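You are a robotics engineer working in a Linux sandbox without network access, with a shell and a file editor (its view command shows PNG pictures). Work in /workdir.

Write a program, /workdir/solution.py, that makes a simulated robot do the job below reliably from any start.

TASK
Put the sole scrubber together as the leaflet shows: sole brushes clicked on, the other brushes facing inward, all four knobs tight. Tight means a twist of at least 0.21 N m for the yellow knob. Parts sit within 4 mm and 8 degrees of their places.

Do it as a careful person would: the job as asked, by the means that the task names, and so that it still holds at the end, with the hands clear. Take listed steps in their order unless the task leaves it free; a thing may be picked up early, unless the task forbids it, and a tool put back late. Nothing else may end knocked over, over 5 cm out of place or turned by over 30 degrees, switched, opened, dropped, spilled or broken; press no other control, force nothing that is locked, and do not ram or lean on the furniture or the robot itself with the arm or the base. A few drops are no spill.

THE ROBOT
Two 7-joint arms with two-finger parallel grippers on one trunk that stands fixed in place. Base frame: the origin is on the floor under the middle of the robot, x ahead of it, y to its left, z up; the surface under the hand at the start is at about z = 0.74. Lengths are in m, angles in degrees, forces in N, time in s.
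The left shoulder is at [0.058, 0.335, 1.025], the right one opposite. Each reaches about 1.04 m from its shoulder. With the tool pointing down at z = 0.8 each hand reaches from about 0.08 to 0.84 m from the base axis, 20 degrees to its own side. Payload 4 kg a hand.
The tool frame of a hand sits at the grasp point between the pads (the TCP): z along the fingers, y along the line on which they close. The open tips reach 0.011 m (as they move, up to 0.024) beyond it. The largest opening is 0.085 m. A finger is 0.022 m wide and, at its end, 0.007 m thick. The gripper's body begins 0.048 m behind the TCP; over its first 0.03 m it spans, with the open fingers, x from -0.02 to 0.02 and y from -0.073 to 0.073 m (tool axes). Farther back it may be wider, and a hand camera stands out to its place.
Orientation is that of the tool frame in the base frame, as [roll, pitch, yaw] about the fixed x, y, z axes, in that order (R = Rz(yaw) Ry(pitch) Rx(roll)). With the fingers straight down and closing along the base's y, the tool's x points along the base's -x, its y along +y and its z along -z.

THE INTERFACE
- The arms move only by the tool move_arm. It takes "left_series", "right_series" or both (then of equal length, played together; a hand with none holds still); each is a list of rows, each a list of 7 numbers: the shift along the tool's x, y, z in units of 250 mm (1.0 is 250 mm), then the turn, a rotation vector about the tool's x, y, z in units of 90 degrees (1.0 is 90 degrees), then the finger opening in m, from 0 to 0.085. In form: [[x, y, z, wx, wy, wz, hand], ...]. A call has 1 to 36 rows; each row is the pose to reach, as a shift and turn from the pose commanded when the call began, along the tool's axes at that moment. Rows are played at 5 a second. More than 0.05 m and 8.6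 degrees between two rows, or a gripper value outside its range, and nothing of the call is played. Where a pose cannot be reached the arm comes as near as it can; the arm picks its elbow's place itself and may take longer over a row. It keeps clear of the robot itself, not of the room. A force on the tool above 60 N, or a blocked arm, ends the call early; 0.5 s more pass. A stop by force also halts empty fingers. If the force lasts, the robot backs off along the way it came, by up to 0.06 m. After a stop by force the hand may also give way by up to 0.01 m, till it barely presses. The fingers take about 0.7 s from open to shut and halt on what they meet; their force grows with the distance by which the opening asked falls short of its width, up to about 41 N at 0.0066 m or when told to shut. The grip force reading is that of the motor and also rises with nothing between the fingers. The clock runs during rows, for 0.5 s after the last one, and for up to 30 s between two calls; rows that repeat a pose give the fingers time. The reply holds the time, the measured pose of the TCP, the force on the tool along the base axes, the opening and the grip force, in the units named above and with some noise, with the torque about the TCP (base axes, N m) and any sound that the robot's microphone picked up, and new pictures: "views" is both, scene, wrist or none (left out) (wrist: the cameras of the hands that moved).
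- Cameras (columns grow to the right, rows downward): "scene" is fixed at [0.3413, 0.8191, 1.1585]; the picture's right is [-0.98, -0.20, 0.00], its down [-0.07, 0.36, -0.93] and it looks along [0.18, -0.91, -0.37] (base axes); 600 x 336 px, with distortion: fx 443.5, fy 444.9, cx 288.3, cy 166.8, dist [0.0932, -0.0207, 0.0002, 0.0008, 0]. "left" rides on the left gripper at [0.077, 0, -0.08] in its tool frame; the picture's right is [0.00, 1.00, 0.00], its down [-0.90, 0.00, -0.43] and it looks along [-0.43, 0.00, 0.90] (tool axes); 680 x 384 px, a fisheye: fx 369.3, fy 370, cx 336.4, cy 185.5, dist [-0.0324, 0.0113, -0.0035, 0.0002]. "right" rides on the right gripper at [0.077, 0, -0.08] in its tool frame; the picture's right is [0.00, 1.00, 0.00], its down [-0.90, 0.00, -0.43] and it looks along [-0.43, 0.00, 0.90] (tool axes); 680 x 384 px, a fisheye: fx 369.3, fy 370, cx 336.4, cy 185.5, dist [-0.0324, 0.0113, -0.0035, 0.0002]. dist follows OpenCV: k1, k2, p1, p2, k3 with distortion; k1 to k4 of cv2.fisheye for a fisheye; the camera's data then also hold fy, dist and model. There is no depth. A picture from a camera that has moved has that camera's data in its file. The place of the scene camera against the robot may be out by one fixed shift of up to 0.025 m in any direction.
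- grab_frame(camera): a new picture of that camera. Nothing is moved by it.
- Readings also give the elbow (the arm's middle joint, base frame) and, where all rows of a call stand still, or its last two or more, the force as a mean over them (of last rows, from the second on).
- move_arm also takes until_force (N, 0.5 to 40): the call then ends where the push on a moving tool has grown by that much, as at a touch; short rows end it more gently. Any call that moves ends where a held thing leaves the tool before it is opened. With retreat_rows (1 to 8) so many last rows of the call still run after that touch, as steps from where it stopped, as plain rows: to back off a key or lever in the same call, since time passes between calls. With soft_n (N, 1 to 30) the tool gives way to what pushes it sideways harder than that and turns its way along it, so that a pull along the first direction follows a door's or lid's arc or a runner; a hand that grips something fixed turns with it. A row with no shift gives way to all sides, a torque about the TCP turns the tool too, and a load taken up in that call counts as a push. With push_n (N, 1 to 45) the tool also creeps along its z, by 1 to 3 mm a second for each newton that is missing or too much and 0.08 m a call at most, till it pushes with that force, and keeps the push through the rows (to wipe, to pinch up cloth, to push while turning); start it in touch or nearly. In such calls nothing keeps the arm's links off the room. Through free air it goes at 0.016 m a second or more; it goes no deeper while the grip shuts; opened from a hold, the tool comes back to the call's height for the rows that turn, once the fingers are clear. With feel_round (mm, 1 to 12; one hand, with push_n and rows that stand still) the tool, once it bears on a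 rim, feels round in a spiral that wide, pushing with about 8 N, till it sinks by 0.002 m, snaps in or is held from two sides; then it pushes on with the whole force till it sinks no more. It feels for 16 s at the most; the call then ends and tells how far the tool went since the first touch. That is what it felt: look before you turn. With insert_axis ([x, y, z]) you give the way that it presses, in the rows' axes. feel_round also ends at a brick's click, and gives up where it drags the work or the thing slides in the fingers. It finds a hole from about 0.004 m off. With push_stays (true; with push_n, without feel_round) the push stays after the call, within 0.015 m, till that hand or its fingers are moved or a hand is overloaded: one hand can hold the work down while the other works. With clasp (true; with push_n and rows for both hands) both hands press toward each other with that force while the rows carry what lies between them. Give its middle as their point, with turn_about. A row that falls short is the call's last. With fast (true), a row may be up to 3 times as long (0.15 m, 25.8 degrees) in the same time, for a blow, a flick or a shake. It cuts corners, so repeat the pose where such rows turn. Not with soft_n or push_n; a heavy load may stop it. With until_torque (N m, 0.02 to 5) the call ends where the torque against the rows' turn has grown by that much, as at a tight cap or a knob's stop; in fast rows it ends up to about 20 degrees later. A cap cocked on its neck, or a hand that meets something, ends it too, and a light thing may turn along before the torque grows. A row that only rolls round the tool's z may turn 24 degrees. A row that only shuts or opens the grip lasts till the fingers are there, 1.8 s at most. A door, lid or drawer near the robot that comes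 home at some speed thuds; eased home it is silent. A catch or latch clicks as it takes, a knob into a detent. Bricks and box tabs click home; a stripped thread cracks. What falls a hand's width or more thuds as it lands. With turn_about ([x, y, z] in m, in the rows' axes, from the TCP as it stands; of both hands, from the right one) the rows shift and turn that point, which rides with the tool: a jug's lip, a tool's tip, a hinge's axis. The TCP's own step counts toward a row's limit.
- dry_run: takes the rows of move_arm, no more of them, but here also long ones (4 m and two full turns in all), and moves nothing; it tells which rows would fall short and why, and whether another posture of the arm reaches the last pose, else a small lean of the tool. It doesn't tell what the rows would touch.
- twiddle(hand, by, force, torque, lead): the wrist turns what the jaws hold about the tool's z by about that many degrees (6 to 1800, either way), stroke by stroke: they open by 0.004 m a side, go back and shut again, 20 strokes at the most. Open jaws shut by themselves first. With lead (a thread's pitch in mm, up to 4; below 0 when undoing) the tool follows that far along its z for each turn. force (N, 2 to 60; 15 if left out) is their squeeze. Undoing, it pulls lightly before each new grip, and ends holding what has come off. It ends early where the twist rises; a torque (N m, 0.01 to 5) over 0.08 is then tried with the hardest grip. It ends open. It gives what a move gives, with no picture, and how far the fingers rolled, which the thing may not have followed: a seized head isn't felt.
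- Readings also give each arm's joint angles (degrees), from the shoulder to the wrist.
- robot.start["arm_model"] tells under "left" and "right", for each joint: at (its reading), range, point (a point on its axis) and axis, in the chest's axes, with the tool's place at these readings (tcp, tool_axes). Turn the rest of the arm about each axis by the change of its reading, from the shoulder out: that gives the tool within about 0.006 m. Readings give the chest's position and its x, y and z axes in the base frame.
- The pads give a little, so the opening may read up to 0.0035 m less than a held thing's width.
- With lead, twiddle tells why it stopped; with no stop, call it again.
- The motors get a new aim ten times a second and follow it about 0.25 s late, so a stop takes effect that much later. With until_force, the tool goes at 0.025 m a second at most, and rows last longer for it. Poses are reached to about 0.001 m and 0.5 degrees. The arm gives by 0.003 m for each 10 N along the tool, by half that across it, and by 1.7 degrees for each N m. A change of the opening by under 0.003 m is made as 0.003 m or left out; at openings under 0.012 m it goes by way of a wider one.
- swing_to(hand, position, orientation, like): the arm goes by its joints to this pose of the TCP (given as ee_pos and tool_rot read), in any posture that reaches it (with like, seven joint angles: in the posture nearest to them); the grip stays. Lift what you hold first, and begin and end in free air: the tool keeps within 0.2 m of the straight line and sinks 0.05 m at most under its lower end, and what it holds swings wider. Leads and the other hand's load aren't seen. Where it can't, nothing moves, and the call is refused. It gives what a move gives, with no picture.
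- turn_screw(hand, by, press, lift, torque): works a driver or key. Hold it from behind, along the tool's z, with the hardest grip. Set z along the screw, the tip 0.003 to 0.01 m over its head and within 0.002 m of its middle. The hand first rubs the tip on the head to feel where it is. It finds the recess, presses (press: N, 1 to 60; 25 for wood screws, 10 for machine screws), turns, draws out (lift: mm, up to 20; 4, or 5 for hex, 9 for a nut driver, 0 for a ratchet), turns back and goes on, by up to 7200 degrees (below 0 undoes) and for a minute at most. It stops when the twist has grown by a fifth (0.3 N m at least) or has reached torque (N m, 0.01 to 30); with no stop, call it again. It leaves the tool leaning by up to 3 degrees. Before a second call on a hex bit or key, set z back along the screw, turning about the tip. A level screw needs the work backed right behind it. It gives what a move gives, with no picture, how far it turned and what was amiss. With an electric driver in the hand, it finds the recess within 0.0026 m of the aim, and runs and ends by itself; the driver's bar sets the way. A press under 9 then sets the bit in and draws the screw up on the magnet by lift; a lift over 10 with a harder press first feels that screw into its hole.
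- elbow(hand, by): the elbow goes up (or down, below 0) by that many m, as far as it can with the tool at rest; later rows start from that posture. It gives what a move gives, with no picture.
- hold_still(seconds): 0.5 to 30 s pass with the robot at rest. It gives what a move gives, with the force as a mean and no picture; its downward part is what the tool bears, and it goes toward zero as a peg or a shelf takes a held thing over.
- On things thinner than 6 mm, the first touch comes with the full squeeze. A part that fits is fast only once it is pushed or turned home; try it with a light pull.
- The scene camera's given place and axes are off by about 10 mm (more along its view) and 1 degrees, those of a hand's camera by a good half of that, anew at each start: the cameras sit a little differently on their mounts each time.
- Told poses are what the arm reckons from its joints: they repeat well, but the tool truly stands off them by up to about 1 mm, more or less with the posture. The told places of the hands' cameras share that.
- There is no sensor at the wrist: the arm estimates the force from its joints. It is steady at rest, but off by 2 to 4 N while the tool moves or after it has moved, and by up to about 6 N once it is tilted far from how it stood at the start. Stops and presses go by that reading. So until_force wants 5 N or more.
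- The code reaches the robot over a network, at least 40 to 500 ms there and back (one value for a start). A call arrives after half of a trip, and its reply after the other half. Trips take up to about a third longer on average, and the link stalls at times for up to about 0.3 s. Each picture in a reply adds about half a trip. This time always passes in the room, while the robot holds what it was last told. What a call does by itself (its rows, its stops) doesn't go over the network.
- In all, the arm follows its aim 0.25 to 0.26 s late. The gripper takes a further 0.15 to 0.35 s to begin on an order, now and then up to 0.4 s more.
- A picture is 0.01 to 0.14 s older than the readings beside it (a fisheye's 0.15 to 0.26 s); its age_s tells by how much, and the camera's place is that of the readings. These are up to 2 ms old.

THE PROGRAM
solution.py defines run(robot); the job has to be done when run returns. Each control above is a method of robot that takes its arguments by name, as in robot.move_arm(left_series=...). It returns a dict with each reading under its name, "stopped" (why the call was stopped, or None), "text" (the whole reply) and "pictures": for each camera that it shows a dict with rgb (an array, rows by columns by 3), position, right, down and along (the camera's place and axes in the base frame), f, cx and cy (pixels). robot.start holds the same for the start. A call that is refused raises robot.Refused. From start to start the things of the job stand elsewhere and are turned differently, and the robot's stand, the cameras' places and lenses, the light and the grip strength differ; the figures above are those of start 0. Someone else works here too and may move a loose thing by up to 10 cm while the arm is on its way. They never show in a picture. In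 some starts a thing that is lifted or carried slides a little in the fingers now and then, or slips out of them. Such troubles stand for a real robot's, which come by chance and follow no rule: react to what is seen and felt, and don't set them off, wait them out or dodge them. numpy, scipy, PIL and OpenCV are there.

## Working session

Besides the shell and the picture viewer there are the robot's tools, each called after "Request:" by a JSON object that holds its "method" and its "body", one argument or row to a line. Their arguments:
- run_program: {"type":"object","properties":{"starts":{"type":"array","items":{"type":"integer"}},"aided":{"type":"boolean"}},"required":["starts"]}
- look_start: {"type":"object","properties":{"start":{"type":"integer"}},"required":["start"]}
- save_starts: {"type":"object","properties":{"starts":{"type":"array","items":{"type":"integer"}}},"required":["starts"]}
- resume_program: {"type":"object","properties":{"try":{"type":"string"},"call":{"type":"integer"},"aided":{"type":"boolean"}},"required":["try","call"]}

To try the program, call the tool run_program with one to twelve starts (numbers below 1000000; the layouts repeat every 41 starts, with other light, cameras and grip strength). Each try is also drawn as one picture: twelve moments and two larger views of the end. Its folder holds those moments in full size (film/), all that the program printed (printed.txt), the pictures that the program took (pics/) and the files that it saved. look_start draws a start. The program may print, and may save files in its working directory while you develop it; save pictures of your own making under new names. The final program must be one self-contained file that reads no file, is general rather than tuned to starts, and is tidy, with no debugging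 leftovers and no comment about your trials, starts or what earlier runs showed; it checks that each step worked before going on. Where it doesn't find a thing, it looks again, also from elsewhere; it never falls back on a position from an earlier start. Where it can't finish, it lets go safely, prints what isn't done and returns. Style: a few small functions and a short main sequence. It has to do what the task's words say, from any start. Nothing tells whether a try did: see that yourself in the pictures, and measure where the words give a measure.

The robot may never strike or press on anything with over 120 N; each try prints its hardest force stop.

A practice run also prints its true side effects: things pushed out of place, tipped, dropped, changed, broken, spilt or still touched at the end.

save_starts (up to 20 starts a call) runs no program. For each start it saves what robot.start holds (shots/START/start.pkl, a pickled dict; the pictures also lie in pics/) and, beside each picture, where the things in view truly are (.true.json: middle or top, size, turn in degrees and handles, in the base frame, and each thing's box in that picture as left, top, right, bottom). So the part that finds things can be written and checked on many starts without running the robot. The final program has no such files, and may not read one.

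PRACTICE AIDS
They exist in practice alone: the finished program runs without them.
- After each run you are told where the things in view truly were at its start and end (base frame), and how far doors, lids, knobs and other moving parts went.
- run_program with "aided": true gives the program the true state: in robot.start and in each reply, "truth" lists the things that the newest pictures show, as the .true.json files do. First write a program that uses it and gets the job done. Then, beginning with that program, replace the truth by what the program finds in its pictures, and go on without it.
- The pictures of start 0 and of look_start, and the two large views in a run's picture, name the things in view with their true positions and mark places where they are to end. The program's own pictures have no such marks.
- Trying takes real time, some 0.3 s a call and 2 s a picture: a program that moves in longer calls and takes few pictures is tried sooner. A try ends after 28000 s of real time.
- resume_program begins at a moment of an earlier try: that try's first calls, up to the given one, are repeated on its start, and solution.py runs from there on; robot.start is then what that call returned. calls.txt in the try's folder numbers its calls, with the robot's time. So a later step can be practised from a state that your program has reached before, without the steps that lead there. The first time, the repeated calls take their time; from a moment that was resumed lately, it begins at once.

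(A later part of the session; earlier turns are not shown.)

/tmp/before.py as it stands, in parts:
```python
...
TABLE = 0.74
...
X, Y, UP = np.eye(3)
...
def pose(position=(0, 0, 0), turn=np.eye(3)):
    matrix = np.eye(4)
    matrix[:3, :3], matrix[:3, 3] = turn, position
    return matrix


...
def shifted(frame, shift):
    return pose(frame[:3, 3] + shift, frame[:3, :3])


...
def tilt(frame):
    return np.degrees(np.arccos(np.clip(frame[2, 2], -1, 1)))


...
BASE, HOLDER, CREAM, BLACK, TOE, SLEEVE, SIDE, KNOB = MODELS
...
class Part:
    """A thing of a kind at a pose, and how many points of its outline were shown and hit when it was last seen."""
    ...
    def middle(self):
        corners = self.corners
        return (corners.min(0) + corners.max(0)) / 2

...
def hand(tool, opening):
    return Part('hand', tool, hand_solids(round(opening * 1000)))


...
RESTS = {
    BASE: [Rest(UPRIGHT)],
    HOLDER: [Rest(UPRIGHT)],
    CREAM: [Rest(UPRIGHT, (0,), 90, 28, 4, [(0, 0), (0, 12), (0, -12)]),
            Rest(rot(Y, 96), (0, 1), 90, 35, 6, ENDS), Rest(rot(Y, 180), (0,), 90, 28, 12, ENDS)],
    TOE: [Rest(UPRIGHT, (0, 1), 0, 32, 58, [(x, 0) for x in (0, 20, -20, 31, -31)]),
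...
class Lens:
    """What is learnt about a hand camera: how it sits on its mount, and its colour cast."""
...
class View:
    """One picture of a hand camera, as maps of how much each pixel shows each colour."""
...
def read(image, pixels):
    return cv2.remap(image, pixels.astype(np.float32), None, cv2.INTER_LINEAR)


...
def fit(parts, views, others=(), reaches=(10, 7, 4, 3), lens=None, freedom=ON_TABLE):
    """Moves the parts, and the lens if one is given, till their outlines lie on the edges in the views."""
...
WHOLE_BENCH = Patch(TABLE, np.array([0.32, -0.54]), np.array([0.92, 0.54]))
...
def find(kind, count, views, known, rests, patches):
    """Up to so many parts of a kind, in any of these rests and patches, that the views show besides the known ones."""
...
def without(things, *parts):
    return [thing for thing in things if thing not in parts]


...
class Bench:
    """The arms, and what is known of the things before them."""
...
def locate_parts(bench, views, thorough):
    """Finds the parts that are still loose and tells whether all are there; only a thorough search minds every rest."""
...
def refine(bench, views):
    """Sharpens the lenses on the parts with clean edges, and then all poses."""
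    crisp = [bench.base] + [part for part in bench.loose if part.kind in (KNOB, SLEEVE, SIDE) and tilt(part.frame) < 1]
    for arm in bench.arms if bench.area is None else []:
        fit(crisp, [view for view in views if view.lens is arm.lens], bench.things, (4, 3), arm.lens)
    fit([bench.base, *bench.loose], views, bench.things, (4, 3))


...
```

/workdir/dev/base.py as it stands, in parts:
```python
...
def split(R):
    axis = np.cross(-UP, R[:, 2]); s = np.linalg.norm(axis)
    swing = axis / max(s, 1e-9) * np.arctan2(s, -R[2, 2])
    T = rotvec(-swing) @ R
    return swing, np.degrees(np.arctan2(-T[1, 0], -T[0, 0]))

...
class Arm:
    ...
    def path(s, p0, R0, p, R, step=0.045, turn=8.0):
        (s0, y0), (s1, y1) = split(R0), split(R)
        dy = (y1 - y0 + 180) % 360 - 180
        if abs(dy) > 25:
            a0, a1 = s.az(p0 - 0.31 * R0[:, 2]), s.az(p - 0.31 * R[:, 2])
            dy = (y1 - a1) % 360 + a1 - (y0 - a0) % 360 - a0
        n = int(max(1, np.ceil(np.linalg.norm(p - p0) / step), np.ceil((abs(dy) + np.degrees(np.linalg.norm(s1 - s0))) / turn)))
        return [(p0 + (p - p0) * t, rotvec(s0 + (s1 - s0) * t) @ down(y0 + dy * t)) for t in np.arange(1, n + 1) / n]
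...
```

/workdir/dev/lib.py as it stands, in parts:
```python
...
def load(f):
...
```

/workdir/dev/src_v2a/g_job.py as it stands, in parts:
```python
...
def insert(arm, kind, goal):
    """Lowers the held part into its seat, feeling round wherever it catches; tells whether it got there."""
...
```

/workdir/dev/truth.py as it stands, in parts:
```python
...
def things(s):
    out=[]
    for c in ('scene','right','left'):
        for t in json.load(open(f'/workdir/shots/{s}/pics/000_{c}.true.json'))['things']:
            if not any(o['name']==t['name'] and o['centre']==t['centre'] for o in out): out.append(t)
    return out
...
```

Request:
{"method": "resume_program", "body": {
  "try": "048_start36",
  "call": 556,
  "aided": true
}}

```text
start 36: the program ran to its end; ended at 1506 s after 48 calls; force stops 0; side effects: none; picture: runs/050_start36/film.png
truly, at the start (base frame, m): scrubber base middle [0.673, -0.121, 0.792], turned -91.0 degrees; red toe brush middle [0.579, 0.056, 0.782], turned 65.0 degrees; blue side brush middle [0.731, -0.288, 0.76], turned -93.0 degrees; blue side brush middle [0.803, -0.386, 0.76], turned -95.0 degrees; spacer sleeve middle [0.498, -0.018, 0.759], turned 7.0 degrees; spacer sleeve middle [0.502, 0.109, 0.759], turned 7.0 degrees; spacer sleeve middle [0.596, -0.382, 0.759], turned -178.0 degrees; spacer sleeve middle [0.654, -0.376, 0.759], turned -105.0 degrees; black sole brush middle [0.82, -0.055, 0.758], turned -178.0 degrees; cream sole brush middle [0.672, 0.189, 0.758], turned -96.0 degrees; black sole brush middle [0.79, 0.105, 0.758], turned -92.0 degrees; yellow knob middle [0.506, 0.188, 0.75], turned -35.0 degrees; yellow knob middle [0.488, 0.05, 0.75], turned -149.0 degrees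; yellow knob middle [0.671, -0.437, 0.75], turned -20.0 degrees; yellow knob middle [0.554, -0.293, 0.75], turned -44.0 degrees; lace spool middle [0.635, -0.59, 0.752], turned 90.0 degrees
truly, at the end (base frame, m): scrubber base middle [0.64, -0.13, 0.792], turned -89.0 degrees; red toe brush middle [0.723, -0.127, 0.8], turned -89.0 degrees; blue side brush middle [0.627, -0.051, 0.813], turned -89.0 degrees; blue side brush middle [0.631, -0.211, 0.813], turned 92.0 degrees; spacer sleeve middle [0.678, -0.035, 0.773], turned 128.0 degrees; spacer sleeve middle [0.575, -0.038, 0.773], turned -21.0 degrees; spacer sleeve middle [0.683, -0.223, 0.773], turned 92.0 degrees; spacer sleeve middle [0.579, -0.225, 0.774], turned -167.0 degrees; black sole brush middle [0.629, -0.178, 0.772], turned -88.0 degrees; cream sole brush middle [0.628, -0.131, 0.772], turned -88.0 degrees; black sole brush middle [0.627, -0.084, 0.772], turned -89.0 degrees; yellow knob middle [0.506, 0.188, 0.75], turned -35.0 degrees; yellow knob middle [0.488, 0.05, 0.75], turned -149.0 degrees; yellow knob middle [0.671, -0.437, 0.75], turned -20.0 degrees; yellow knob middle [0.554, -0.293, 0.75], turned -44.0 degrees; lace spool middle [0.635, -0.59, 0.752], turned 90.0 degrees
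truly, parts that move: brown carton back bottom flap turns from 90 (shut) to 0 (open) degrees: 0 at the start, 0 to 0 on the way, 0 at the end
dev stop
```

```bash
cd /workdir && sed -n '/mount side/,$p' runs/050_start36/log.txt | cut -c1-200 | head -30; python3 - <<'EOF'
import glob,os,json
d='/workdir/runs/048_start36/pics/'
fs=sorted(glob.glob(d+'*.png'),key=lambda f:int(os.path.basename(f).split('_')[0]))
for f in fs:
    n=int(os.path.basename(f).split('_')[0])
    j=json.load(open(f[:-4]+'.json'))
    if n>1000 and j['position'][2]<1.0: print(os.path.basename(f)[:-4],j['position'],end=' | ')
EOF
```

```text
  1464 mount side brush
  1466    #586 move_ l  [0.6881, 0.1051, 0.9657] [180, 30, 90] w 0.05 F [1, -2, -3] J [2, -32, -89]  
  1466 REFUSED swing_to it found no way there; nothing moved
  1470    #588 swing l  [0.5207, 0.2, 1.06] [-180, 0, 0] w 0.05 F [3, -1, -3] J [-1, 0, -16]  
  1470 REFUSED swing_to it found no way there; nothing moved
  1477    #590 move_ l  [0.6238, -0.2122, 0.9679] [-180, 30, -179] w 0.05 F [2, 0, -2] J [-23, 46, 117]  
  1477    #591 look l pic10
  1477 CHECK base moved 3.1 -2.2,-0.8,0.0 y0 t0 m0.80/20 
  1479    #592 move_ l  [0.6221, -0.2126, 0.8932] [-180, 30, -179] w 0.05 F [2, -1, -4] J [-21, 48, 110]  
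  1480    #593 move_ l  [0.622, -0.2118, 0.8937] [180, 30, -179] w 0.05 F [1, -1, -4] J [-21, 48, 111]  
  1480    #594 look l pic11
  1480 CHECK base moved 0.5 -2.6,-0.5,0.0 y-0 t0 m0.85/20 
  1482    #595 move_ l  [0.6215, -0.2111, 0.8899] [-180, 30, -179] w 0.05 F [2, 0, -4] J [-21, 48, 110]  
  1482 slide_on left
  1486    #596 move_ l {'until_force': 6} [0.6219, -0.2114, 0.8797] [-180, 30, -179] w 0.05 F [2, 0, -1] J [-21, 48, 109] stopped in row 16 (left hand): the force on the tool changed by as much as was
  1490    #597 move_ l {'push_n': 8, 'feel_round': 4} [0.6227, -0.2117, 0.8686] [-180, 30, -179] w 0.05 F [2, 0, -2] J [-20, 48, 108] stopped in row 4 (left hand): it sank and bears again, or is held 
  1491    #598 move_ l {'until_force': 6} [0.6227, -0.2117, 0.8686] [-180, 30, -179] w 0.05 F [2, 0, -1] J [-20, 48, 108] stopped in row 3 (left hand): the force on the tool changed by as much as was 
  1499    #599 move_ l {'push_n': 8, 'feel_round': 4} [0.6249, -0.2111, 0.8284] [-179, 29, -178] w 0.05 F [2, 0, 0] J [-19, 48, 106] stopped in row 4 (left hand): it sank and bears again, or is held f
  1501    #600 move_ l {'until_force': 6} [0.625, -0.2113, 0.8284] [-179, 30, -178] w 0.05 F [2, 1, 0] J [-19, 48, 106] stopped in row 3 (left hand): the force on the tool changed by as much as was as
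  1501 SLID side brush True [ 3.8  0.2 -0.4] turn 1.1
  1501 finish_step side brush left
  1502    #601 move_ l  [0.625, -0.2112, 0.8283] [-179, 29, -178] w 0.0592 F [2, 0, -1] J [-19, 48, 106]  
  1504    #602 move_ l  [0.5955, -0.2112, 0.8803] [-179, 29, -178] w 0.0592 F [1, 2, -2] J [-20, 47, 105]  
  1504    #603 look l pic12
  1504 SEATED side brush miss 2.5 -2.6,1.0,0.0 y-1 t-2 m0.81/177
  1506    #604 move_ l  [0.5957, -0.211, 0.8922] [-179, 30, -178] w 0.0592 F [2, 1, -2] J [-20, 47, 106]  
  1506 END real 139 cpu 7
1006_left [0.6887, 0.2389, 0.9822] | 1010_left [0.6874, 0.2392, 0.8539] | 1071_left [0.6895, 0.2388, 0.9827] | 1074_left [0.6884, 0.24, 0.8535] | 1135_left [0.6885, 0.2389, 0.9832] | 1138_left [0.6886, 0.2398, 0.8527] | 1184_left [0.7139, 0.0151, 0.9077] | 1244_left [0.69, 0.1618, 0.9428] | 1260_left [0.6212, -0.2127, 0.9885] | 1269_right [0.5538, 0.0931, 0.9026] | 1275_right [0.6193, -0.2925, 0.9778] | 1278_right [0.6184, -0.2915, 0.9654] | 1305_right [0.684, -0.5129, 0.9019] | 1311_right [0.7601, -0.2208, 0.9761] | 1314_right [0.7596, -0.2219, 0.9645] | 1343_left [0.4974, 0.1116, 0.903] | 1349_left [0.6503, -0.0361, 0.9778] | 1352_left [0.6531, -0.036, 0.9645] | 1379_right [0.5298, -0.3907, 0.8884] | 1396_right [0.4504, 0.187, 0.903] | 1402_right [0.7553, -0.0331, 0.9766] | 1405_right [0.7547, -0.0323, 0.9659] | 
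```

```bash
cd /workdir && python3 - <<'EOF'
import glob,os,json,cv2,numpy as np
d='/workdir/runs/048_start36/pics/'
fs=sorted(glob.glob(d+'*.png'),key=lambda f:int(os.path.basename(f).split('_')[0]))
sel=[f for f in fs if 1130<=int(os.path.basename(f).split('_')[0])<=1262]
print([os.path.basename(f)[:-4] for f in sel])
want=[1135,1138]+[int(os.path.basename(f).split('_')[0]) for f in sel if 1139<int(os.path.basename(f).split('_')[0])<1152][:1]+[1184,1244]+[int(os.path.basename(f).split('_')[0]) for f in sel if 1184<int(os.path.basename(f).split('_')[0])<1200][:1]
ims=[]
for f in sel:
    if int(os.path.basename(f).split('_')[0]) in want:
        im=cv2.imread(f); cv2.putText(im,os.path.basename(f),(5,16),0,0.5,(0,0,255),1); ims.append(im)
while len(ims)%2: ims.append(ims[0]*0)
cv2.imwrite('dev/a.png',np.vstack([np.hstack(ims[i:i+2]) for i in range(0,len(ims),2)]))
EOF
awk '$1>1060 && $1<1200' runs/048_start36/calls.txt | awk '{printf "%s:%s:%s ", $1,$2,substr($4,1,5)}'
```

```text
['1131_right', '1135_left', '1138_left', '1143_left', '1145_left', '1147_left', '1149_left', '1152_right', '1154_right', '1156_right', '1158_right', '1162_left', '1164_left', '1166_left', '1168_left', '1171_right', '1173_right', '1175_right', '1177_right', '1181_left', '1184_left', '1191_right', '1203_left', '1205_left', '1207_left', '1209_left', '1212_right', '1214_right', '1216_right', '1219_right', '1222_left', '1224_left', '1226_left', '1228_left', '1231_right', '1233_right', '1235_right', '1237_right', '1241_left', '1244_left', '1251_left', '1254_left', '1260_left']
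1061:2840.3:swing 1062:2840.4:grab_ 1063:2847.0:swing 1064:2850.0:swing 1065:2850.1:grab_ 1066:2852.5:swing 1067:2852.7:grab_ 1068:2858.1:swing 1069:2858.2:grab_ 1070:2868.6:swing 1071:2868.8:grab_ 1072:2875.4:swing 1073:2879.7:swing 1074:2879.8:grab_ 1075:2884.8:swing 1076:2885.0:grab_ 1077:2887.7:swing 1078:2887.8:grab_ 1079:2891.1:swing 1080:2891.2:grab_ 1081:2894.7:swing 1082:2898.9:swing 1083:2899.1:grab_ 1084:2904.1:swing 1085:2904.2:grab_ 1086:2906.9:swing 1087:2907.1:grab_ 1088:2910.3:swing 1089:2910.5:grab_ 1090:2935.8:move_ 1091:2939.1:swing 1092:2944.2:swing 1093:2944.3:grab_ 1094:2946.0:move_ 1095:2947.4:move_ 1096:2947.6:grab_ 1097:2948.8:move_ 1098:2951.7:move_ 1099:2952.9:move_ 1100:2955.0:move_ 1101:2959.6:move_ 1102:2962.9:swing 1103:2963.0:grab_ 1104:2967.0:swing 1105:2969.2:move_ 1106:2970.3:move_ 1107:2971.9:move_ 1108:2973.9:move_ 1109:2975.0:move_ 1110:2976.4:move_ 1111:2977.9:move_ 1112:2979.3:move_ 1113:2980.8:move_ 1114:2984.0:swing 1115:2984.2:grab_ 1116:2986.6:swing 1117:2986.7:grab_ 1118:2992.1:swing 1119:2992.2:grab_ 1120:3002.6:swing 1121:3002.8:grab_ 1122:3009.4:swing 1123:3012.2:swing 1124:3012.3:grab_ 1125:3014.7:swing 1126:3014.9:grab_ 1127:3020.3:swing 1128:3020.4:grab_ 1129:3030.8:swing 1130:3031.0:grab_ 1131:3037.7:swing 1132:3042.0:swing 1133:3042.1:grab_ 1134:3047.2:swing 1135:3047.3:grab_ 1136:3050.0:swing 1137:3050.1:grab_ 1138:3053.4:swing 1139:3053.6:grab_ 1140:3057.1:swing 1141:3061.3:swing 1142:3061.4:grab_ 1143:3066.5:swing 1144:3066.7:grab_ 1145:3069.3:swing 1146:3069.5:grab_ 1147:3072.8:swing 1148:3073.0:grab_ 1149:3102.2:move_ 1150:3105.6:swing 1151:3108.5:swing 1152:3108.7:grab_ 1153:3110.3:move_ 1154:3111.6:move_ 1155:3111.7:grab_ 1156:3112.9:move_ 1157:3115.8:move_ 1158:3117.0:move_ 1159:3119.1:move_ 1160:3122.9:move_ 1161:3124.3:move_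 1162:3124.5:grab_ 1163:3126.2:move_ 1164:3127.2:move_ 1165:3127.4:grab_ 1166:3128.7:move_ 1167:3132.9:move_ 1168:3136.3:move_ 1169:3137.6:move_ 1170:3139.8:move_ 1171:3139.9:grab_ 1172:3141.2:move_ 1173:3143.1:move_ 1174:3144.5:move_ 1175:3149.5:swing 1176:3153.3:swing 1177:3153.5:grab_ 1178:3155.1:move_ 1179:3156.7:move_ 1180:3156.8:grab_ 1181:3158.0:move_ 1182:3160.9:move_ 1183:3162.3:move_ 1184:3164.3:move_ 1185:3168.4:move_ 1186:3168.6:grab_ 1187:3169.8:move_ 1188:3170.9:move_ 1189:3171.0:grab_ 1190:3172.2:move_ 1191:3176.2:move_ 1192:3177.8:move_ 1193:3179.3:move_ 1194:3180.3:move_ 1195:3213.0:twidd 1196:3214.1:move_ 1197:3247.0:twidd 1198:3248.0:move_ 1199:3281.5:twidd 
```

View /workdir/dev/a.png

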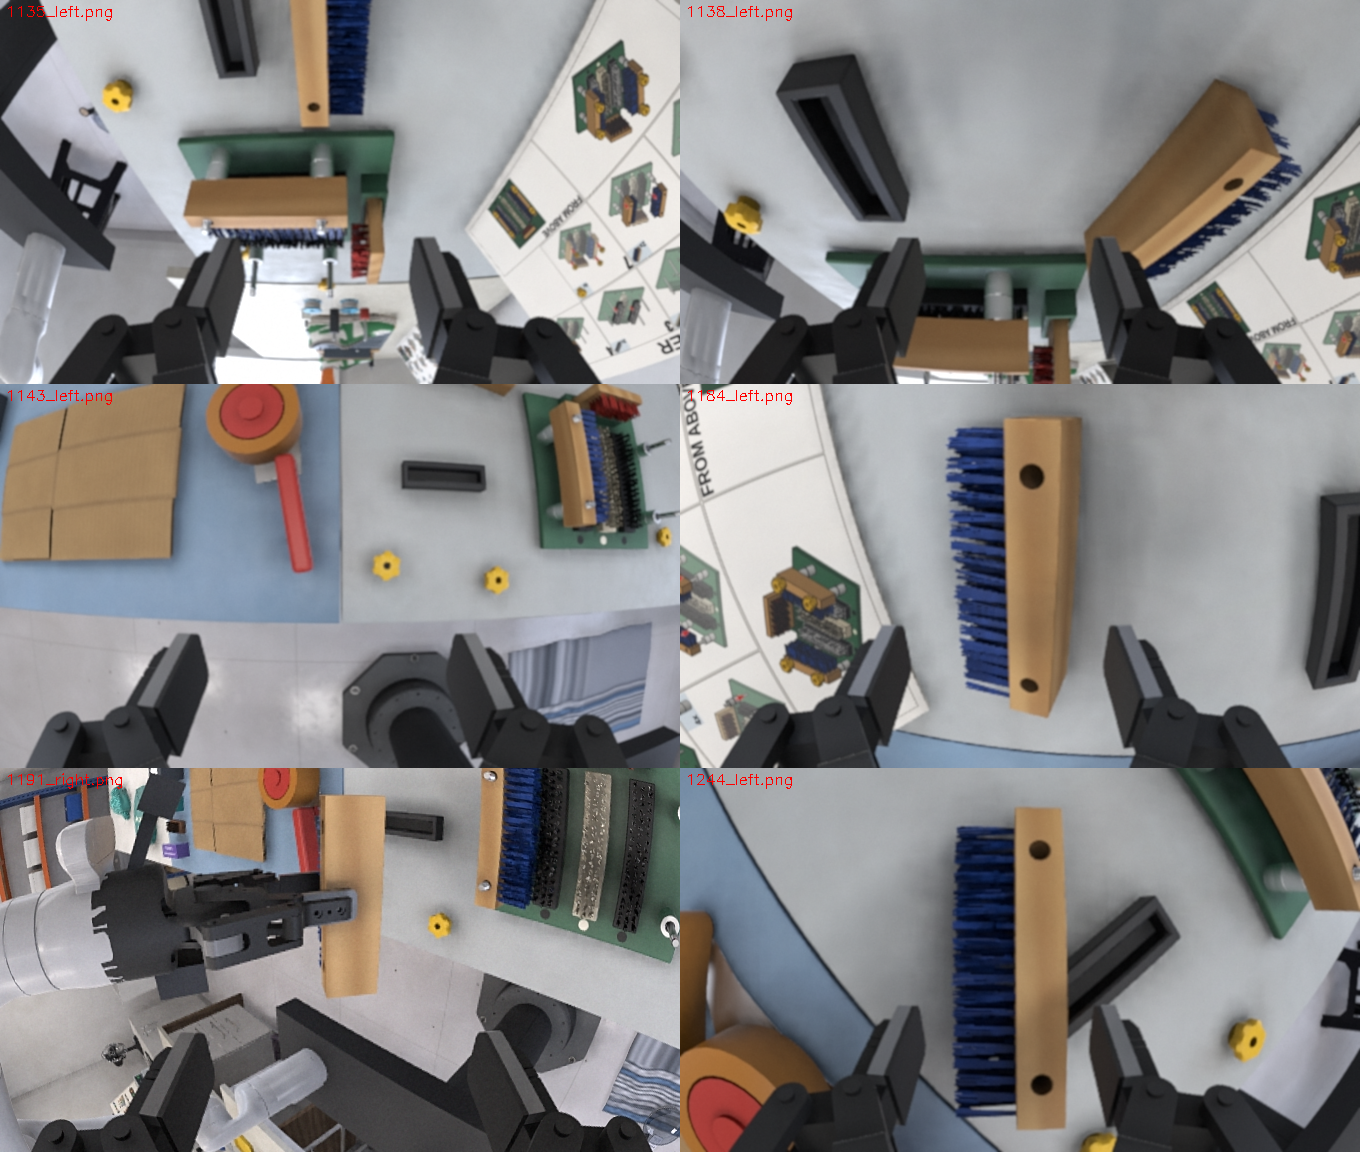

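```bash
cd /workdir && cat src/c_vision.py
```

```text
# ---------------------------------------------------------------- seeing

class Lens:
    """What is learnt about a hand camera: how it sits on its mount, and its colour cast."""

    def __init__(self):
        self.offset, self.white = np.zeros(6), None


class View:
    """One picture of a hand camera, as maps of how much each pixel shows each colour."""

    def __init__(self, picture, lens, gripper):
        self.picture, self.lens = picture, lens
        self.told = np.array([picture['right'], picture['down'], picture['along']], float).T
        self.free = np.ones(picture['rgb'].shape[:2], np.float32)
        for solid in gripper.solids[:7]:
            shadow = self.pixels(carry(gripper.frame, solid.skin))
            cv2.fillConvexPoly(self.free, cv2.convexHull(shadow.astype(np.int32)), 0)
        self.free = cv2.erode(self.free, np.ones((5, 5) if lens.offset.any() else (25, 25)))
        self.colours = self.sort_colours()

    @property
    def centre(self):
        return self.picture['position'] + self.told @ self.lens.offset[:3]

    @property
    def axes(self):
        return self.told @ cv2.Rodrigues(self.lens.offset[3:])[0]

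    def pixels(self, points):
        local, picture = (points - self.centre) @ self.axes, self.picture
        radius = np.hypot(local[..., 0], local[..., 1]) + 1e-9
        angle = np.minimum(np.arctan2(radius, local[..., 2]), 1.5)
        scale = angle * np.polyval([*picture['dist'][::-1], 1], angle * angle) / radius
        return local[..., :2] * scale[..., None] * (picture['f'], picture['fy']) + (picture['cx'], picture['cy'])

    def table_colour(self, logs):
        pixels = self.pixels(plane((0.42, -0.3), (0.8, 0.24), 0.005, TABLE))
        seen = read(logs, pixels)[read(self.free, pixels) == 1]
        return np.median(seen[seen.min(1) >= np.percentile(seen.min(1), 60)], 0)

    def sort_colours(self):
        logs = np.log(cv2.GaussianBlur(self.picture['rgb'].astype(np.float32) + 10, (0, 0), 0.7))
        if self.lens.white is None:
            self.lens.white = self.table_colour(logs)
        logs -= self.lens.white
        light, red, blue = logs.mean(2), logs[..., 0] - logs[..., 1], logs[..., 2] - logs[..., 1]
        tint = np.hypot(red, blue)
        pale, hole = ramp(tint, 0.22, 0.12) * ramp(light, -0.5, -0.2), dark_spots(np.exp(light))
        rim = 1 - cv2.dilate(hole, np.ones((3, 3)))
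        ground = cv2.morphologyEx(blur(light, 1), cv2.MORPH_OPEN, cv2.getStructuringElement(cv2.MORPH_ELLIPSE, (45, 45)))
        return {
            'green': ramp(-red, 0.06, 0.24) * ramp(-blue, -0.02, 0.06),
            'yellow': ramp(-blue, 0.1, 0.65) * ramp(cv2.erode(blue, np.ones((5, 5))), -0.5, -0.6),
            'wood': ramp(-blue, 0.08, 0.26) * ramp(red, 0.02, 0.12) * ramp(red, 0.5, 0.38) * ramp(blue, -0.68, -0.55),
            'red': ramp(red + blue, 0.08, 0.35) * ramp(red, 0.08, 0.25),
            'blue': ramp(blue, 0.14, 0.34) * ramp(light, -0.3, -0.6),
            'black': ramp(np.exp(light), 0.6, 0.3) * ramp(tint, 0.22, 0.12),
            'cream': ramp(blur(red - blue, 1), 0.04, 0.12) * ramp(tint, 0.32, 0.24) * ramp(light, 0.15, 0.0),
            'bore': hole * ramp(blur(pale * rim, 2) / (blur(rim, 2) + 1e-6), 0.3, 0.6),
            'shine': ramp(light - ground, 0.08, 0.28) * ramp(light, -0.15, 0.05) * ramp(tint, 0.16, 0.1),
            'rough': ramp(blur(np.abs(light - blur(light, 1.5)), 1.5), 0.015, 0.045),
            'hole': hole,
            'pale': pale,
        }


def read(image, pixels):
    return cv2.remap(image, pixels.astype(np.float32), None, cv2.INTER_LINEAR)


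def blur(image, sigma):
    return cv2.GaussianBlur(image, (0, 0), sigma)


def plane(low, high, cell, height):
    """A level grid of points; rows run along x, columns along y."""
    axes = [np.arange(low[i], high[i], cell) for i in (0, 1)]
    return np.stack(np.meshgrid(*axes, height, indexing='ij'), -1)[:, :, 0]


def dark_spots(grey):
    """How much each pixel belongs to a small round patch that is darker than what surrounds it."""
    spots = np.zeros_like(grey)
    for size in (17, 45):
        dark = ramp(grey / cv2.morphologyEx(grey, cv2.MORPH_CLOSE, np.ones((size, size))), 0.85, 0.5)
        _, labels, boxes, _ = cv2.connectedComponentsWithStats((dark > 0.5).astype(np.uint8))
        longest = boxes[:, 2:4].max(1)
        compact = (longest < size) & (boxes[:, 4] > 0.3 * longest ** 2)
        spots = np.maximum(spots, dark * cv2.dilate(compact[labels].astype(np.uint8), np.ones((5, 5))))
    return spots


def hidden(eye, points, part, solid, others):
    """Which points of a solid other solids hide from the eye, or merge with by having its colour."""
    blocks = [(other, block) for other in {part, *others} for block in other.solids
              if not block.facing and not (other is part and (block is solid or not block.colour))]
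    if not blocks:
        return np.zeros(len(points), bool)
    axes = np.array([other.frame[:3, :3] for other, _ in blocks])
    middles = np.array([carry(other.frame, block.middle) for other, block in blocks])
    halves = np.array([block.half * (1 if len(block.corners) == 8 else (0.85, 0.85, 1)) for _, block in blocks]) - 3e-4
    start, rays = (eye - middles)[:, None] @ axes, (points - eye) @ axes + 1e-9
    near, far = (-halves[:, None] - start) / rays, (halves[:, None] - start) / rays
    enter, leave = np.minimum(near, far).max(2), np.maximum(near, far).min(2)
    alike = np.array([[block.colour == solid.colour] for _, block in blocks])
    return ((enter < leave) & (leave > 0) & ((enter < 0.995) | alike)).any(0)


def outline(view, part, solid, others):
    """Points of the solid's outline that the view shows, with their pixels and outward directions."""
    corners = carry(part.frame, solid.corners)
    local = (corners - view.centre) @ view.axes
    if local[:, 2].min() < 0.01 or (solid.facing and unit(view.centre - corners[0]) @ part.frame[:3, 2] * solid.facing < 0.3):
        return [], [], []
    hull = corners[cv2.convexHull((local[:, :2] / local[:, 2:]).astype(np.float32), returnPoints=False).ravel()]
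    sides = np.roll(hull, -1, 0) - hull
    counts = np.ceil(norm(sides, axis=1) / 0.004 + 1e-6).astype(int)
    along = np.repeat(sides, counts, 0)
    points = np.repeat(hull, counts, 0) + along * np.concatenate([(np.arange(n) + 0.5) / n for n in counts])[:, None]
    pixels = view.pixels(points)
    outward = (view.pixels(points + along * 0.01) - pixels)[:, ::-1] * (1, -1)
    outward /= norm(outward, axis=1)[:, None] + 1e-9
    shown = read(view.free, pixels[:, None] + outward[:, None] * [[-3], [3]]).min(1) == 1
    if shown.any():
        shown[shown] = ~hidden(view.centre, points[shown], part, solid, others)
    return points[shown], pixels[shown], outward[shown]


def edge_misses(view, part, others, reach):
    """Outline points, their outward directions, and how many pixels farther out the colour really ends."""
    found = [(np.zeros((0, 3)), np.zeros((0, 2)), np.zeros(0))]
    steps = np.arange(-reach - 2, reach + 2.25, 0.5)
    places = steps[4:-4] + 0.25
    for solid in part.solids:
        points, pixels, outward = outline(view, part, solid, others) if solid.colour else ([], [], [])
        if len(points):
            soft = 2.5 if solid.colour == 'shine' else 1
            total = np.cumsum(read(view.colours[solid.colour], pixels[:, None] + outward[:, None] * steps[:, None] * soft), 1)
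            drop = (2 * total[:, 4:-4] - total[:, :-8] - total[:, 8:]) / 4
            best = np.argmax(drop - 0.2 * np.abs(places) / reach, 1)
            near = np.maximum(drop, 0) ** 4 * (np.abs(places - places[best, None]) < 1.6) + 1e-12
            misses = (near * places).sum(1) / near.sum(1) + 0.5
            found.append((points, outward / soft, np.where(drop.max(1) > 0.35, misses, np.nan)))
    return [np.concatenate(column) for column in zip(*found)]


def fit(parts, views, others=(), reaches=(10, 7, 4, 3), lens=None, freedom=ON_TABLE):
    """Moves the parts, and the lens if one is given, till their outlines lie on the edges in the views."""
    ends = 6 + freedom.shape[1] * np.arange(len(parts) + 1)
    stiffness = np.diag([1e5] * 3 + [100] * 3)
    for reach in reaches:
        normal, pull = np.zeros((ends[-1], ends[-1])), np.zeros(ends[-1])
        normal[:6, :6] = stiffness / 10
        for part, first, last in zip(parts, ends, ends[1:]):
            normal[first:last, first:last] = freedom.T @ stiffness @ freedom
            middle, part.hits, part.shown = part.middle, 0, 0
            for view in views:
                points, outward, misses = edge_misses(view, part, others, reach)
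                part.hits += np.sum(np.abs(misses) < max(2, 0.4 / norm(view.centre - middle)))
                part.shown += len(misses)
                points, outward, misses = (column[np.isfinite(misses)] for column in (points, outward, misses))
                nudged = view.pixels(points + np.eye(3)[:, None] * 1e-4) - view.pixels(points)
                slope = (nudged * outward).sum(2).T / 1e-4
                rows = np.zeros((len(points), ends[-1]))
                rows[:, first:last] = np.c_[slope, np.cross(points - middle, slope)] @ freedom
                if lens:
                    rows[:, :6] = -np.c_[slope @ view.told, np.cross(points - view.centre, slope) @ view.axes]
                telling = norm(slope @ freedom[:3], axis=1) > 0.35 * norm(slope, axis=1)
                weighted = rows.T * telling / (1 + (misses / (reach / 3)) ** 2)
                normal += weighted @ rows
                pull += weighted @ misses
        step = np.linalg.solve(normal, pull)
        for part, first, last in zip(parts, ends, ends[1:]):
            twist = freedom @ step[first:last]
            part.frame = shifted(turned(part.frame, twist[3:], np.degrees(norm(twist[3:])), part.middle), twist[:3])
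        if lens:
            lens.offset = lens.offset + step[:6]


def correct(part, views, others, reaches, freedom=ON_TABLE):
    """Fits a part to the views, but keeps its old pose and says so if the newest view speaks against the fit."""
    before = part.frame
    fit([part], views, others, reaches, freedom=freedom)
    fit([part], views[-1:], others, (3,), freedom=NO_WAY)
    if part.match < 0.45 or part.shown < 8:
        part.frame = before
    return part.match >= 0.45 or part.shown < 8


def top_map(views, colour, grid):
    """How much of a colour the views show at the points of a grid; views from above count most."""
    total = weights = 0
    for view in views:
        pixels, rays = view.pixels(grid), view.centre - grid
        weight = (read(view.free, pixels) == 1) * (rays[..., 2] / norm(rays, axis=2)) ** 4
        total, weights = total + weight * read(view.colours[colour], pixels), weights + weight
    return (total / (weights + 1e-6)).astype(np.float32)


def paint(image, points, corner, cell):
    """Marks the convex area that the points span on a map seen from above."""
    cells = np.round((points[:, :2] - corner)[:, ::-1] / cell * 16).astype(np.int32)
    return cv2.fillConvexPoly(image, cv2.convexHull(cells), 1, shift=4)


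def stencil(part, colour, cell):
    """Weights for a top map: plus on the part's solids of that colour, minus on a band round them."""
    size = int(np.abs(part.corners[:, :2]).max() / cell) + 6
    inside = np.zeros((2 * size + 1, 2 * size + 1), np.uint8)
    for solid in part.solids:
        if solid.colour == colour:
            paint(inside, carry(part.frame, solid.corners), -size * cell, cell)
    band = cv2.dilate(inside, np.ones((9, 9))) - cv2.dilate(inside, np.ones((3, 3)))
    return (inside / inside.sum() - band / band.sum()).astype(np.float32)


def islands(top, longest):
    """A top map without the patches that are longer than so many cells."""
    _, labels, boxes, _ = cv2.connectedComponentsWithStats((top > 0.55).astype(np.uint8))
    return top * cv2.dilate((boxes[:, 2:4].max(1) < longest)[labels].astype(np.uint8), np.ones((3, 3)))


Patch = namedtuple('Patch', 'floor low high')      # a level place to search: its height and two corners
WHOLE_BENCH = Patch(TABLE, np.array([0.32, -0.54]), np.array([0.92, 0.54]))


def sightings(kind, rest, views, patch):
    """Rough poses of parts of a kind that rest like that on a patch, the likeliest first."""
    cell = {BASE: 0.005, SLEEVE: 0.0015}.get(kind, 0.0025)
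    model = resting(kind, rest.turn, floor=patch.floor)
    telling = [model.solids[number] for number in rest.telling]
    grid = plane(patch.low, patch.high, cell, carry(model.frame, telling[-1].middle)[2])
    maps = {solid.colour: top_map(views, solid.colour, grid) for solid in telling}
    if 'shine' in maps:
        maps['shine'] = islands(maps['shine'], 0.052 / cell)
    period = PERIOD.get(kind, 360) if abs(rest.turn[2, 2]) > 0.99 else 180 if kind == SLEEVE else 360
    yaws = np.arange(0, period, 30 if period == 30 else 10)
    scores = np.array([np.min([cv2.filter2D(top, -1, stencil(resting(kind, rot(UP, yaw) @ rest.turn), colour, cell),
                                            borderType=cv2.BORDER_CONSTANT) for colour, top in maps.items()], 0)
                       for yaw in yaws])
    while scores.max() > (0.45 if 'shine' in maps else 0.15):
        turn, row, column = np.unravel_index(scores.argmax(), scores.shape)
        yield resting(kind, rot(UP, yaws[turn]) @ rest.turn, grid[row, column], patch.floor)
        alike = np.abs((yaws - yaws[turn] + 180) % 360 - 180) < (55 if period == 360 else 361)
        room = int(0.02 / cell)
        scores[alike, max(row - room, 0):row + room + 1, max(column - room, 0):column + room + 1] = 0


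def bristle_colour(brush, views):
    """How far the views have their colour where a brush's bristles should show; that tells its head from its foot."""
    bristles, seen = brush.solids[1], [np.zeros(20)]
    points = carry(brush.frame, bristles.skin)
    for view in views:
        pixels = view.pixels(points)[None]
        shown = (read(view.free, pixels)[0] == 1) & ~hidden(view.centre, points, brush, bristles, [])
        seen.append(read(view.colours[bristles.colour], pixels)[0, shown])
    return np.concatenate(seen).mean()


def grain(sole, views):
    """From -1 to 1, how far the views are rough on a sole brush's bristles and smooth on its plate."""
    scores = []
    for solid, sign in zip(sole.solids, (-1, 1)):
        spine = carry(sole.frame, solid.middle + Y * np.linspace(-0.06, 0.06, 25)[:, None])
        if spine[12, 2] > sole.middle[2] - 0.004:
            scores.append(sign * (2 * top_map(views, 'rough', spine[None] + UP * 0.008).mean() - 1))
    return np.mean(scores)


def propped(part):
    """Whether a part leans or lies on something, instead of resting on a floor."""
    nearest = max(rest.turn[2] @ part.frame[2, :3] for rest in RESTS[part.kind])
    return nearest < np.cos(np.radians(7)) or np.abs(part.corners[:, 2].min() - FLOORS).min() > 0.005


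def merit(part, views):
    """How well a fitted part explains the views."""
    score = (part.hits - 70 * propped(part)) / (part.shown + 10)
    if part.solids is FALLEN_SLEEVE:
        return score - 0.12
    if part.kind in (TOE, SIDE):
        return score * (1 + bristle_colour(part, views))
    if part.kind in (CREAM, BLACK):
        return score + 0.3 * (grain(part, views) if toppled(part) else min(grain(part, views), 0) + 0.5)
    return score


def likeliest(tried, views, known):
    """The best of some fitted parts; if none fits well, they are also tried leaning or lying on something."""
    ranked = sorted(tried, key=lambda part: -merit(part, views))
    loosened = [Part(part.kind, part.frame) for part in ranked[:10] if ranked[0].match < 0.8]
    for part in loosened:
        fit([part], views, known, (20, 14, 10, 7, 4, 3, 3), freedom=ANY_WAY)
    loosened = [part for part in loosened if propped(part) and part.corners[:, 2].min() > TABLE - 0.005]
    return max(ranked[:1] + loosened, key=lambda part: merit(part, views), default=None)


def find(kind, count, views, known, rests, patches):
    """Up to so many parts of a kind, in any of these rests and patches, that the views show besides the known ones."""
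    def new(part):
        alike = [other for other in known + found if MODELS[other.kind][0].colour == MODELS[kind][0].colour]
        return all(other.distance(part.middle) > 0.004 for other in alike)

    tried, found = [], []
    for rest, patch in product(rests if count else [], patches):
        fresh = filter(new, islice(sightings(kind, rest, views, patch), 80))
        tried += islice(fresh, count + 4 if kind != TOE and abs(rest.turn[2, 2]) > 0.99 else 4 * count + 4)
    while len(found) < count:
        for part in tried:
            if not found or norm(part.middle - found[-1].middle) < 0.1:
                fit([part], views, known + found)
        best = likeliest(list(filter(new, tried)), views, known + found)
        if not best or not new(best) or merit(best, views) < 0.5:
            break
        found.append(best)
        tried = list(filter(new, tried))
    return found


def calibrate(lens, views, rough):
    """Learns how a lens sits from its views of the base, and returns the base; each quarter turn is tried."""
    trials = []
    for turn in (0, 90, 180, 270):
        base, lens.offset = Part(BASE, rough.frame @ pose(turn=rot(UP, turn))), np.zeros(6)
        fit([base], views, reaches=(24, 14))
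        fit([base], views, reaches=(20, 14, 10, 7, 4, 3), lens=lens)
        trials.append((base, lens.offset))
    base, lens.offset = max(trials, key=lambda trial: trial[0].match)
    return base
```

```bash
cd /workdir && cat dev/off.py dev/lib.py dev/truth.py; ls shots | sort -n | tr '\n' ' '; ls runs | tr '\n' ' '
```

```text
# pic.py RUN idx... : overlays of the believed things on the program's pictures -> dev/a.png
exec(open('/workdir/dev/lib.py').read())
def loadrun(run):
    d=glob.glob(f'/workdir/runs/{run}*')[0]; P=pickle.load(open(d+'/pics.pkl','rb'))
    fs=[f for f in sorted(glob.glob(d+'/pics/*.png'),key=lambda f:int(f.split('/')[-1].split('_')[0])) if not f.split('/')[-1].startswith('000')]
    for p,f in zip(P,fs): p['file']=f
    return P
def view_of(p,lens=None):
    p['rgb']=cv2.imread(p['file'])[...,::-1].copy()
    if lens is None: lens=Lens(); lens.offset=p['offset']; lens.white=p['white']
    return View(p,lens,hand(p['tool'],p['width']))
def things_of(p): return [Part(k,f.copy()) for k,f in p['things']]
def truths_of(p): return [true_part(dict(t,kind=kind_of(t['name']))) for t in p['truth'] or [] if kind_of(t['name'])]
COUNT={SIDE:2,TOE:1,KNOB:4,BLACK:2,CREAM:1,SLEEVE:4}
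def scene(a):
    if a.startswith('data'):
        V,L,T=load(a); V=[v for v in V if v.tag=='survey']
        rough=next(sightings(BASE,RESTS[BASE][0],V,WHOLE_BENCH))
        for side in L: b=calibrate(L[side],[v for v in V if v.side==side],rough)
        return V,T,[b]
    run,i,j=a.split(':'); P=loadrun(run); last=P[-1]; off={p['side']:p for p in P}; P=P[int(i):int(j) if j else None]
    for p in P: p['offset']=off[p['side']]['offset']
    V=[view_of(p) for p in P]; T=[]
    for p in P[::-1]:
        for t in p['truth'] or []:
            k=kind_of(t['name'])
            if k and t['centre'][2]>.7 and not any(o['kind']==k and norm(np.array(o['centre'])-t['centre'])<.012 for o in T): T.append(dict(t,kind=k))
    known=[p for p in things_of(P[-1] if P[-1]['things'] else last) if p.kind in (BASE,HOLDER) or (p.frame[2,3]>.751 and tilt(p.frame)<3)]
    return V,T,known
import glob,pickle,time,sys
exec(''.join(open(f).read() for f in sorted(glob.glob('/workdir/src/[a-y]_*.py'))))
exec(open('/workdir/dev/common.py').read())
def load(f):
    D=pickle.load(open(f,'rb')); L={s:Lens() for s in('left','right')}; V=[]; T=[]
    for d in D:
        v=View(d,L[d['side']],hand(pose(d['p'],Rotation.from_euler('xyz',d['rpy'],degrees=True).as_matrix()),d.get('opening',0.085))); v.side=d['side']; v.tag=d['tag']; V.append(v)
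        for t in d['truth']:
            k=kind_of(t['name'])
            if k and not any(o['kind']==k and np.linalg.norm(np.array(o['centre'])-t['centre'])<.01 for o in T): T.append(dict(t,kind=k))
    return V,L,T
import json,glob
def things(s):
    out=[]
    for c in ('scene','right','left'):
        for t in json.load(open(f'/workdir/shots/{s}/pics/000_{c}.true.json'))['things']:
            if not any(o['name']==t['name'] and o['centre']==t['centre'] for o in out): out.append(t)
    return out
if __name__=='__main__':
    for name in ('scrubber base','red toe brush'):
        print(name)
        for s in range(30):
            for t in things(s):
                if t['name']==name: print(s,t['centre'],t['size'],t['yaw'],t['tilt'],t['foot_top_z'],{k:v for k,v in t.items() if k not in('name','centre','size','yaw','tilt','foot_top_z','box')})
    import numpy as np,collections
    D=collections.defaultdict(list)
    for s in range(30):
        for t in things(s): D[t['name']].append(t['centre']+[t.get('tilt',-1)])
    for k,v in D.items():
        v=np.array(v); print(k,len(v),v.min(0),v.max(0))
0 1 2 3 4 5 6 7 8 9 10 11 12 13 14 15 16 17 18 19 20 21 22 23 24 25 26 27 28 29 002_start1 004_start0 005_start0 006_start0 007_start21 008_start21 009_start21 010_start21 011_start29 012_start29 013_start10 014_start29 015_start29 016_start29 018_start3 019_start1 019_start13 019_start14 019_start19 019_start23 019_start41 019_start5 019_start57 019_start7 019_start9 020_start0 021_start0 021_start21 022_start0 023_start0 023_start21 024_start1 024_start10 024_start11 024_start13 024_start14 024_start24 024_start29 024_start3 024_start5 024_start9 025_start29 026_start29 027_start12 027_start16 027_start2 027_start8 028_start23 028_start7 029_start23 029_start5 029_start7 030_start15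 030_start23 030_start4 030_start6 031_start15 031_start23 031_start4 031_start6 032_start15 033_start15 034_start23 035_start17 035_start18 035_start19 035_start23 036_start20 036_start22 036_start25 036_start26 036_start27 036_start28 037_start20 038_start20 039_start20 039_start25 040_start63 040_start69 041_start42 041_start44 041_start46 041_start51 042_start43 042_start45 042_start47 042_start48 043_start43 044_start49 044_start50 044_start52 044_start53 044_start54 044_start55 045_start56 045_start58 045_start59 045_start60 045_start61 045_start62 045_start64 045_start65 046_start66 046_start67 046_start68 046_start70 046_start83 046_start85 046_start92 046_start97 047_start30 047_start31 047_start32 047_start33 047_start34 048_start35 048_start36 048_start37 048_start38 048_start39 048_start40 049_start36 050_start36 
```

```bash
cd /workdir && python3 - <<'EOF'
import sys; sys.path.insert(0,'dev')
from truth import things
for s in range(30):
    for t in things(s):
        if 'toe' in t['name']: print(s,t['centre'][2],t['tilt'],end=' | '); break
EOF
echo; nproc
cat > dev/t21.py <<'EOF'
# holder check on the first survey of runs
exec(open('/workdir/dev/lib.py').read())
import json,os
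from multiprocessing import Pool
def survey_views(d,n=8):
    fs=[f for f in sorted(glob.glob(d+'/pics/*.png'),key=lambda f:int(os.path.basename(f).split('_')[0])) if not os.path.basename(f).startswith('000')][:n]
    L={s:Lens() for s in('left','right')}; V=[]
    for f in fs:
        p=json.load(open(f[:-4]+'.json')); p['rgb']=cv2.imread(f)[...,::-1].copy(); p['position']=np.array(p['position'])
        C=np.array([p['right'],p['down'],p['along']]).T; M=np.array([[0,1,0],[-.9013,0,-.4331],[-.4331,0,.9013]]).T
        U,_,W=np.linalg.svd(C@M.T); R=U@W; tool=pose(p['position']-R@(.077,0,-.08),R)
        V.append(View(p,L[os.path.basename(f)[:-4].split('_')[1]],hand(tool,.085)))
    return V,L
class A: pass
def one(d):
    cv2.setNumThreads(1)
    try:
        V,L=survey_views(d); b=Bench.__new__(Bench); b.arms=[A(),A()]
        for a,s in zip(b.arms,('left','right')): a.lens=L[s]
        b.base=b.area=b.begun=None; b.holders,b.loose,b.filled=[],[],[]
        ok=locate_parts(b,V,False); refine(b,V)
        toe=[p for p in b.loose if p.kind==TOE]; out=f'{os.path.basename(d):12s} all {ok} toe tilt {tilt(toe[0].frame):.0f} z {toe[0].frame[2,3]:.4f} '+' '.join(f'H{h.middle[:2].round(3)}' for h in b.holders)
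        known=without(b.things,*b.holders)
        if tilt(toe[0].frame)<12:
            h=Part(HOLDER,shifted(toe[0].frame,UP*(TABLE-toe[0].frame[2,3]))); m=h.middle; fit([h],V,known,(4,3)); out+=f' under: {h.match:.2f}/{h.shown} moved {norm(h.middle-m)*1000:.1f}'
        f=find(HOLDER,1,V,known,RESTS[HOLDER],[WHOLE_BENCH]); out+=' found '+' '.join(f'{h.middle[:2].round(3)} {h.match:.2f}/{h.shown} d{norm(h.middle[:2]-toe[0].middle[:2])*1000:.0f}' for h in f)
        return out
    except Exception as e: return f'{d} {e!r}'
if __name__=='__main__':
    D=[d for a in sys.argv[1:] for d in sorted(glob.glob(f'/workdir/runs/{a}*'))]
    with Pool(4) as P:
        for o in P.imap(one,D): print(o,flush=True)
EOF
OMP_NUM_THREADS=1 timeout 570 python3 dev/t21.py 048 047 046 045 044 042 041
```

```text
0 0.756 90 | 1 0.757 90 | 2 0.756 90 | 3 0.756 90 | 4 0.756 90 | 5 0.786 0 | 6 0.782 0 | 7 0.756 65 | 8 0.786 0 | 9 0.756 90 | 10 0.757 92 | 11 0.786 0 | 12 0.786 0 | 13 0.757 92 | 14 0.758 92 | 15 0.756 90 | 16 0.756 90 | 17 0.786 0 | 18 0.756 90 | 19 0.786 0 | 20 0.786 0 | 21 0.786 0 | 22 0.786 0 | 23 0.77 42 | 24 0.756 90 | 25 0.786 0 | 26 0.786 0 | 27 0.756 90 | 28 0.786 0 | 29 0.756 90 | 
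2
048_start35  all True toe tilt 90 z 0.7645 H[0.512 0.311] found [0.511 0.312] 0.74/216 d95
048_start36  all True toe tilt 0 z 0.7435 H[0.572 0.06 ] under: 0.00/239 moved 1.2 found [0.614 0.117] 0.74/473 d67
048_start37  all True toe tilt 0 z 0.7435 H[0.513 0.266] under: 0.90/191 moved 1.6 found 
048_start38  all True toe tilt 56 z 0.7518  found 
048_start39  all True toe tilt 0 z 0.7435 H[0.564 0.265] under: 0.77/222 moved 1.1 found 
048_start40  all False toe tilt 90 z 0.7645 H[0.513 0.163] found [0.513 0.163] 0.81/185 d68
047_start30  all True toe tilt 0 z 0.7435 H[0.513 0.166] under: 0.84/298 moved 1.1 found 
047_start31  all True toe tilt 0 z 0.7435 H[0.586 0.266] under: 0.06/218 moved 3.7 found [0.613 0.266] 0.79/204 d17
047_start32  all True toe tilt 90 z 0.7645 H[0.563 0.268] found [0.563 0.264] 0.85/352 d153
047_start33  all True toe tilt 90 z 0.7645 H[0.514 0.313] found [0.514 0.313] 0.64/200 d329
047_start34  all True toe tilt 90 z 0.7645 H[0.513 0.164] found [0.513 0.165] 0.84/323 d119
046_start66  all True toe tilt 0 z 0.7435 H[0.563 0.217] under: 0.80/261 moved 0.8 found 
046_start67  all True toe tilt 0 z 0.7435 H[0.563 0.215] under: 0.81/261 moved 0.7 found 
046_start68  all True toe tilt 90 z 0.7645 H[0.613 0.263] found [0.613 0.263] 0.81/311 d99
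046_start70  all True toe tilt 90 z 0.7645 H[0.562 0.216] found [0.563 0.216] 0.87/413 d146
046_start83  all True toe tilt 90 z 0.7645 H[0.513 0.265] found [0.514 0.264] 0.81/183 d67
046_start85  all True toe tilt 90 z 0.7645 H[0.561 0.217] found [0.561 0.217] 0.85/419 d256
046_start92  all True toe tilt 90 z 0.7645 H[0.612 0.217] found [0.612 0.217] 0.89/318 d72
046_start97  all False toe tilt 90 z 0.7645 H[0.563 0.168] found [0.563 0.168] 0.86/532 d103
045_start56  all True toe tilt 90 z 0.7645 H[0.563 0.165] found [0.564 0.167] 0.88/498 d103
045_start58  all True toe tilt 0 z 0.7435 H[0.563 0.165] under: 0.87/325 moved 1.4 found 
045_start59  all True toe tilt 90 z 0.7645 H[0.512 0.168] found [0.512 0.168] 0.79/386 d185
045_start60  all True toe tilt 0 z 0.7435 H[0.612 0.166] under: 0.73/347 moved 1.1 found 
045_start61  all True toe tilt 0 z 0.7435 H[0.512 0.216] under: 0.84/257 moved 2.0 found 
045_start62  all True toe tilt 0 z 0.7435 H[0.512 0.166] under: 0.87/297 moved 1.4 found [0.513 0.167] 0.87/298 d10
045_start64  all True toe tilt 43 z 0.7446 H[0.613 0.167] found [0.613 0.167] 0.80/363 d50
045_start65  all True toe tilt 90 z 0.7645 H[0.514 0.216] found [0.514 0.215] 0.83/308 d216
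044_start49  all True toe tilt 0 z 0.7435 H[0.512 0.266] under: 0.89/176 moved 2.0 found 
044_start50  all True toe tilt 90 z 0.7645 H[0.562 0.117] found [0.562 0.117] 0.78/553 d127
044_start52  all True toe tilt 0 z 0.7435 H[0.613 0.215] under: 0.69/291 moved 0.3 found 
044_start53  all False toe tilt 0 z 0.7435 H[0.612 0.265] under: 0.75/237 moved 1.6 found 
044_start54  all True toe tilt 90 z 0.7645 H[0.563 0.163] found [0.563 0.163] 0.80/356 d80
044_start55  all True toe tilt 90 z 0.7645 H[0.613 0.318] found [0.614 0.318] 0.87/195 d47
042_start43  all True toe tilt 90 z 0.7645 H[0.513 0.167] found [0.513 0.167] 0.80/383 d242
042_start45  all True toe tilt 90 z 0.7645 H[0.613 0.217] found [0.614 0.216] 0.90/415 d89
042_start47  all True toe tilt 0 z 0.7435 H[0.516 0.155] under: 0.00/309 moved 7.1 found [0.563 0.213] 0.79/313 d67
042_start48  all True toe tilt 67 z 0.7461 H[0.563 0.163] found [0.563 0.163] 0.80/441 d93
041_start42  all True toe tilt 90 z 0.7645 H[0.514 0.265] found [0.514 0.265] 0.88/199 d68
041_start44  all True toe tilt 90 z 0.7645 H[0.563 0.215] found [0.563 0.216] 0.89/409 d256
041_start46  all True toe tilt 0 z 0.7435 H[0.613 0.266] under: 0.75/253 moved 1.1 found 
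041_start51  all True toe tilt 90 z 0.7645 H[0.614 0.218] found [0.615 0.218] 0.91/315 d72
```

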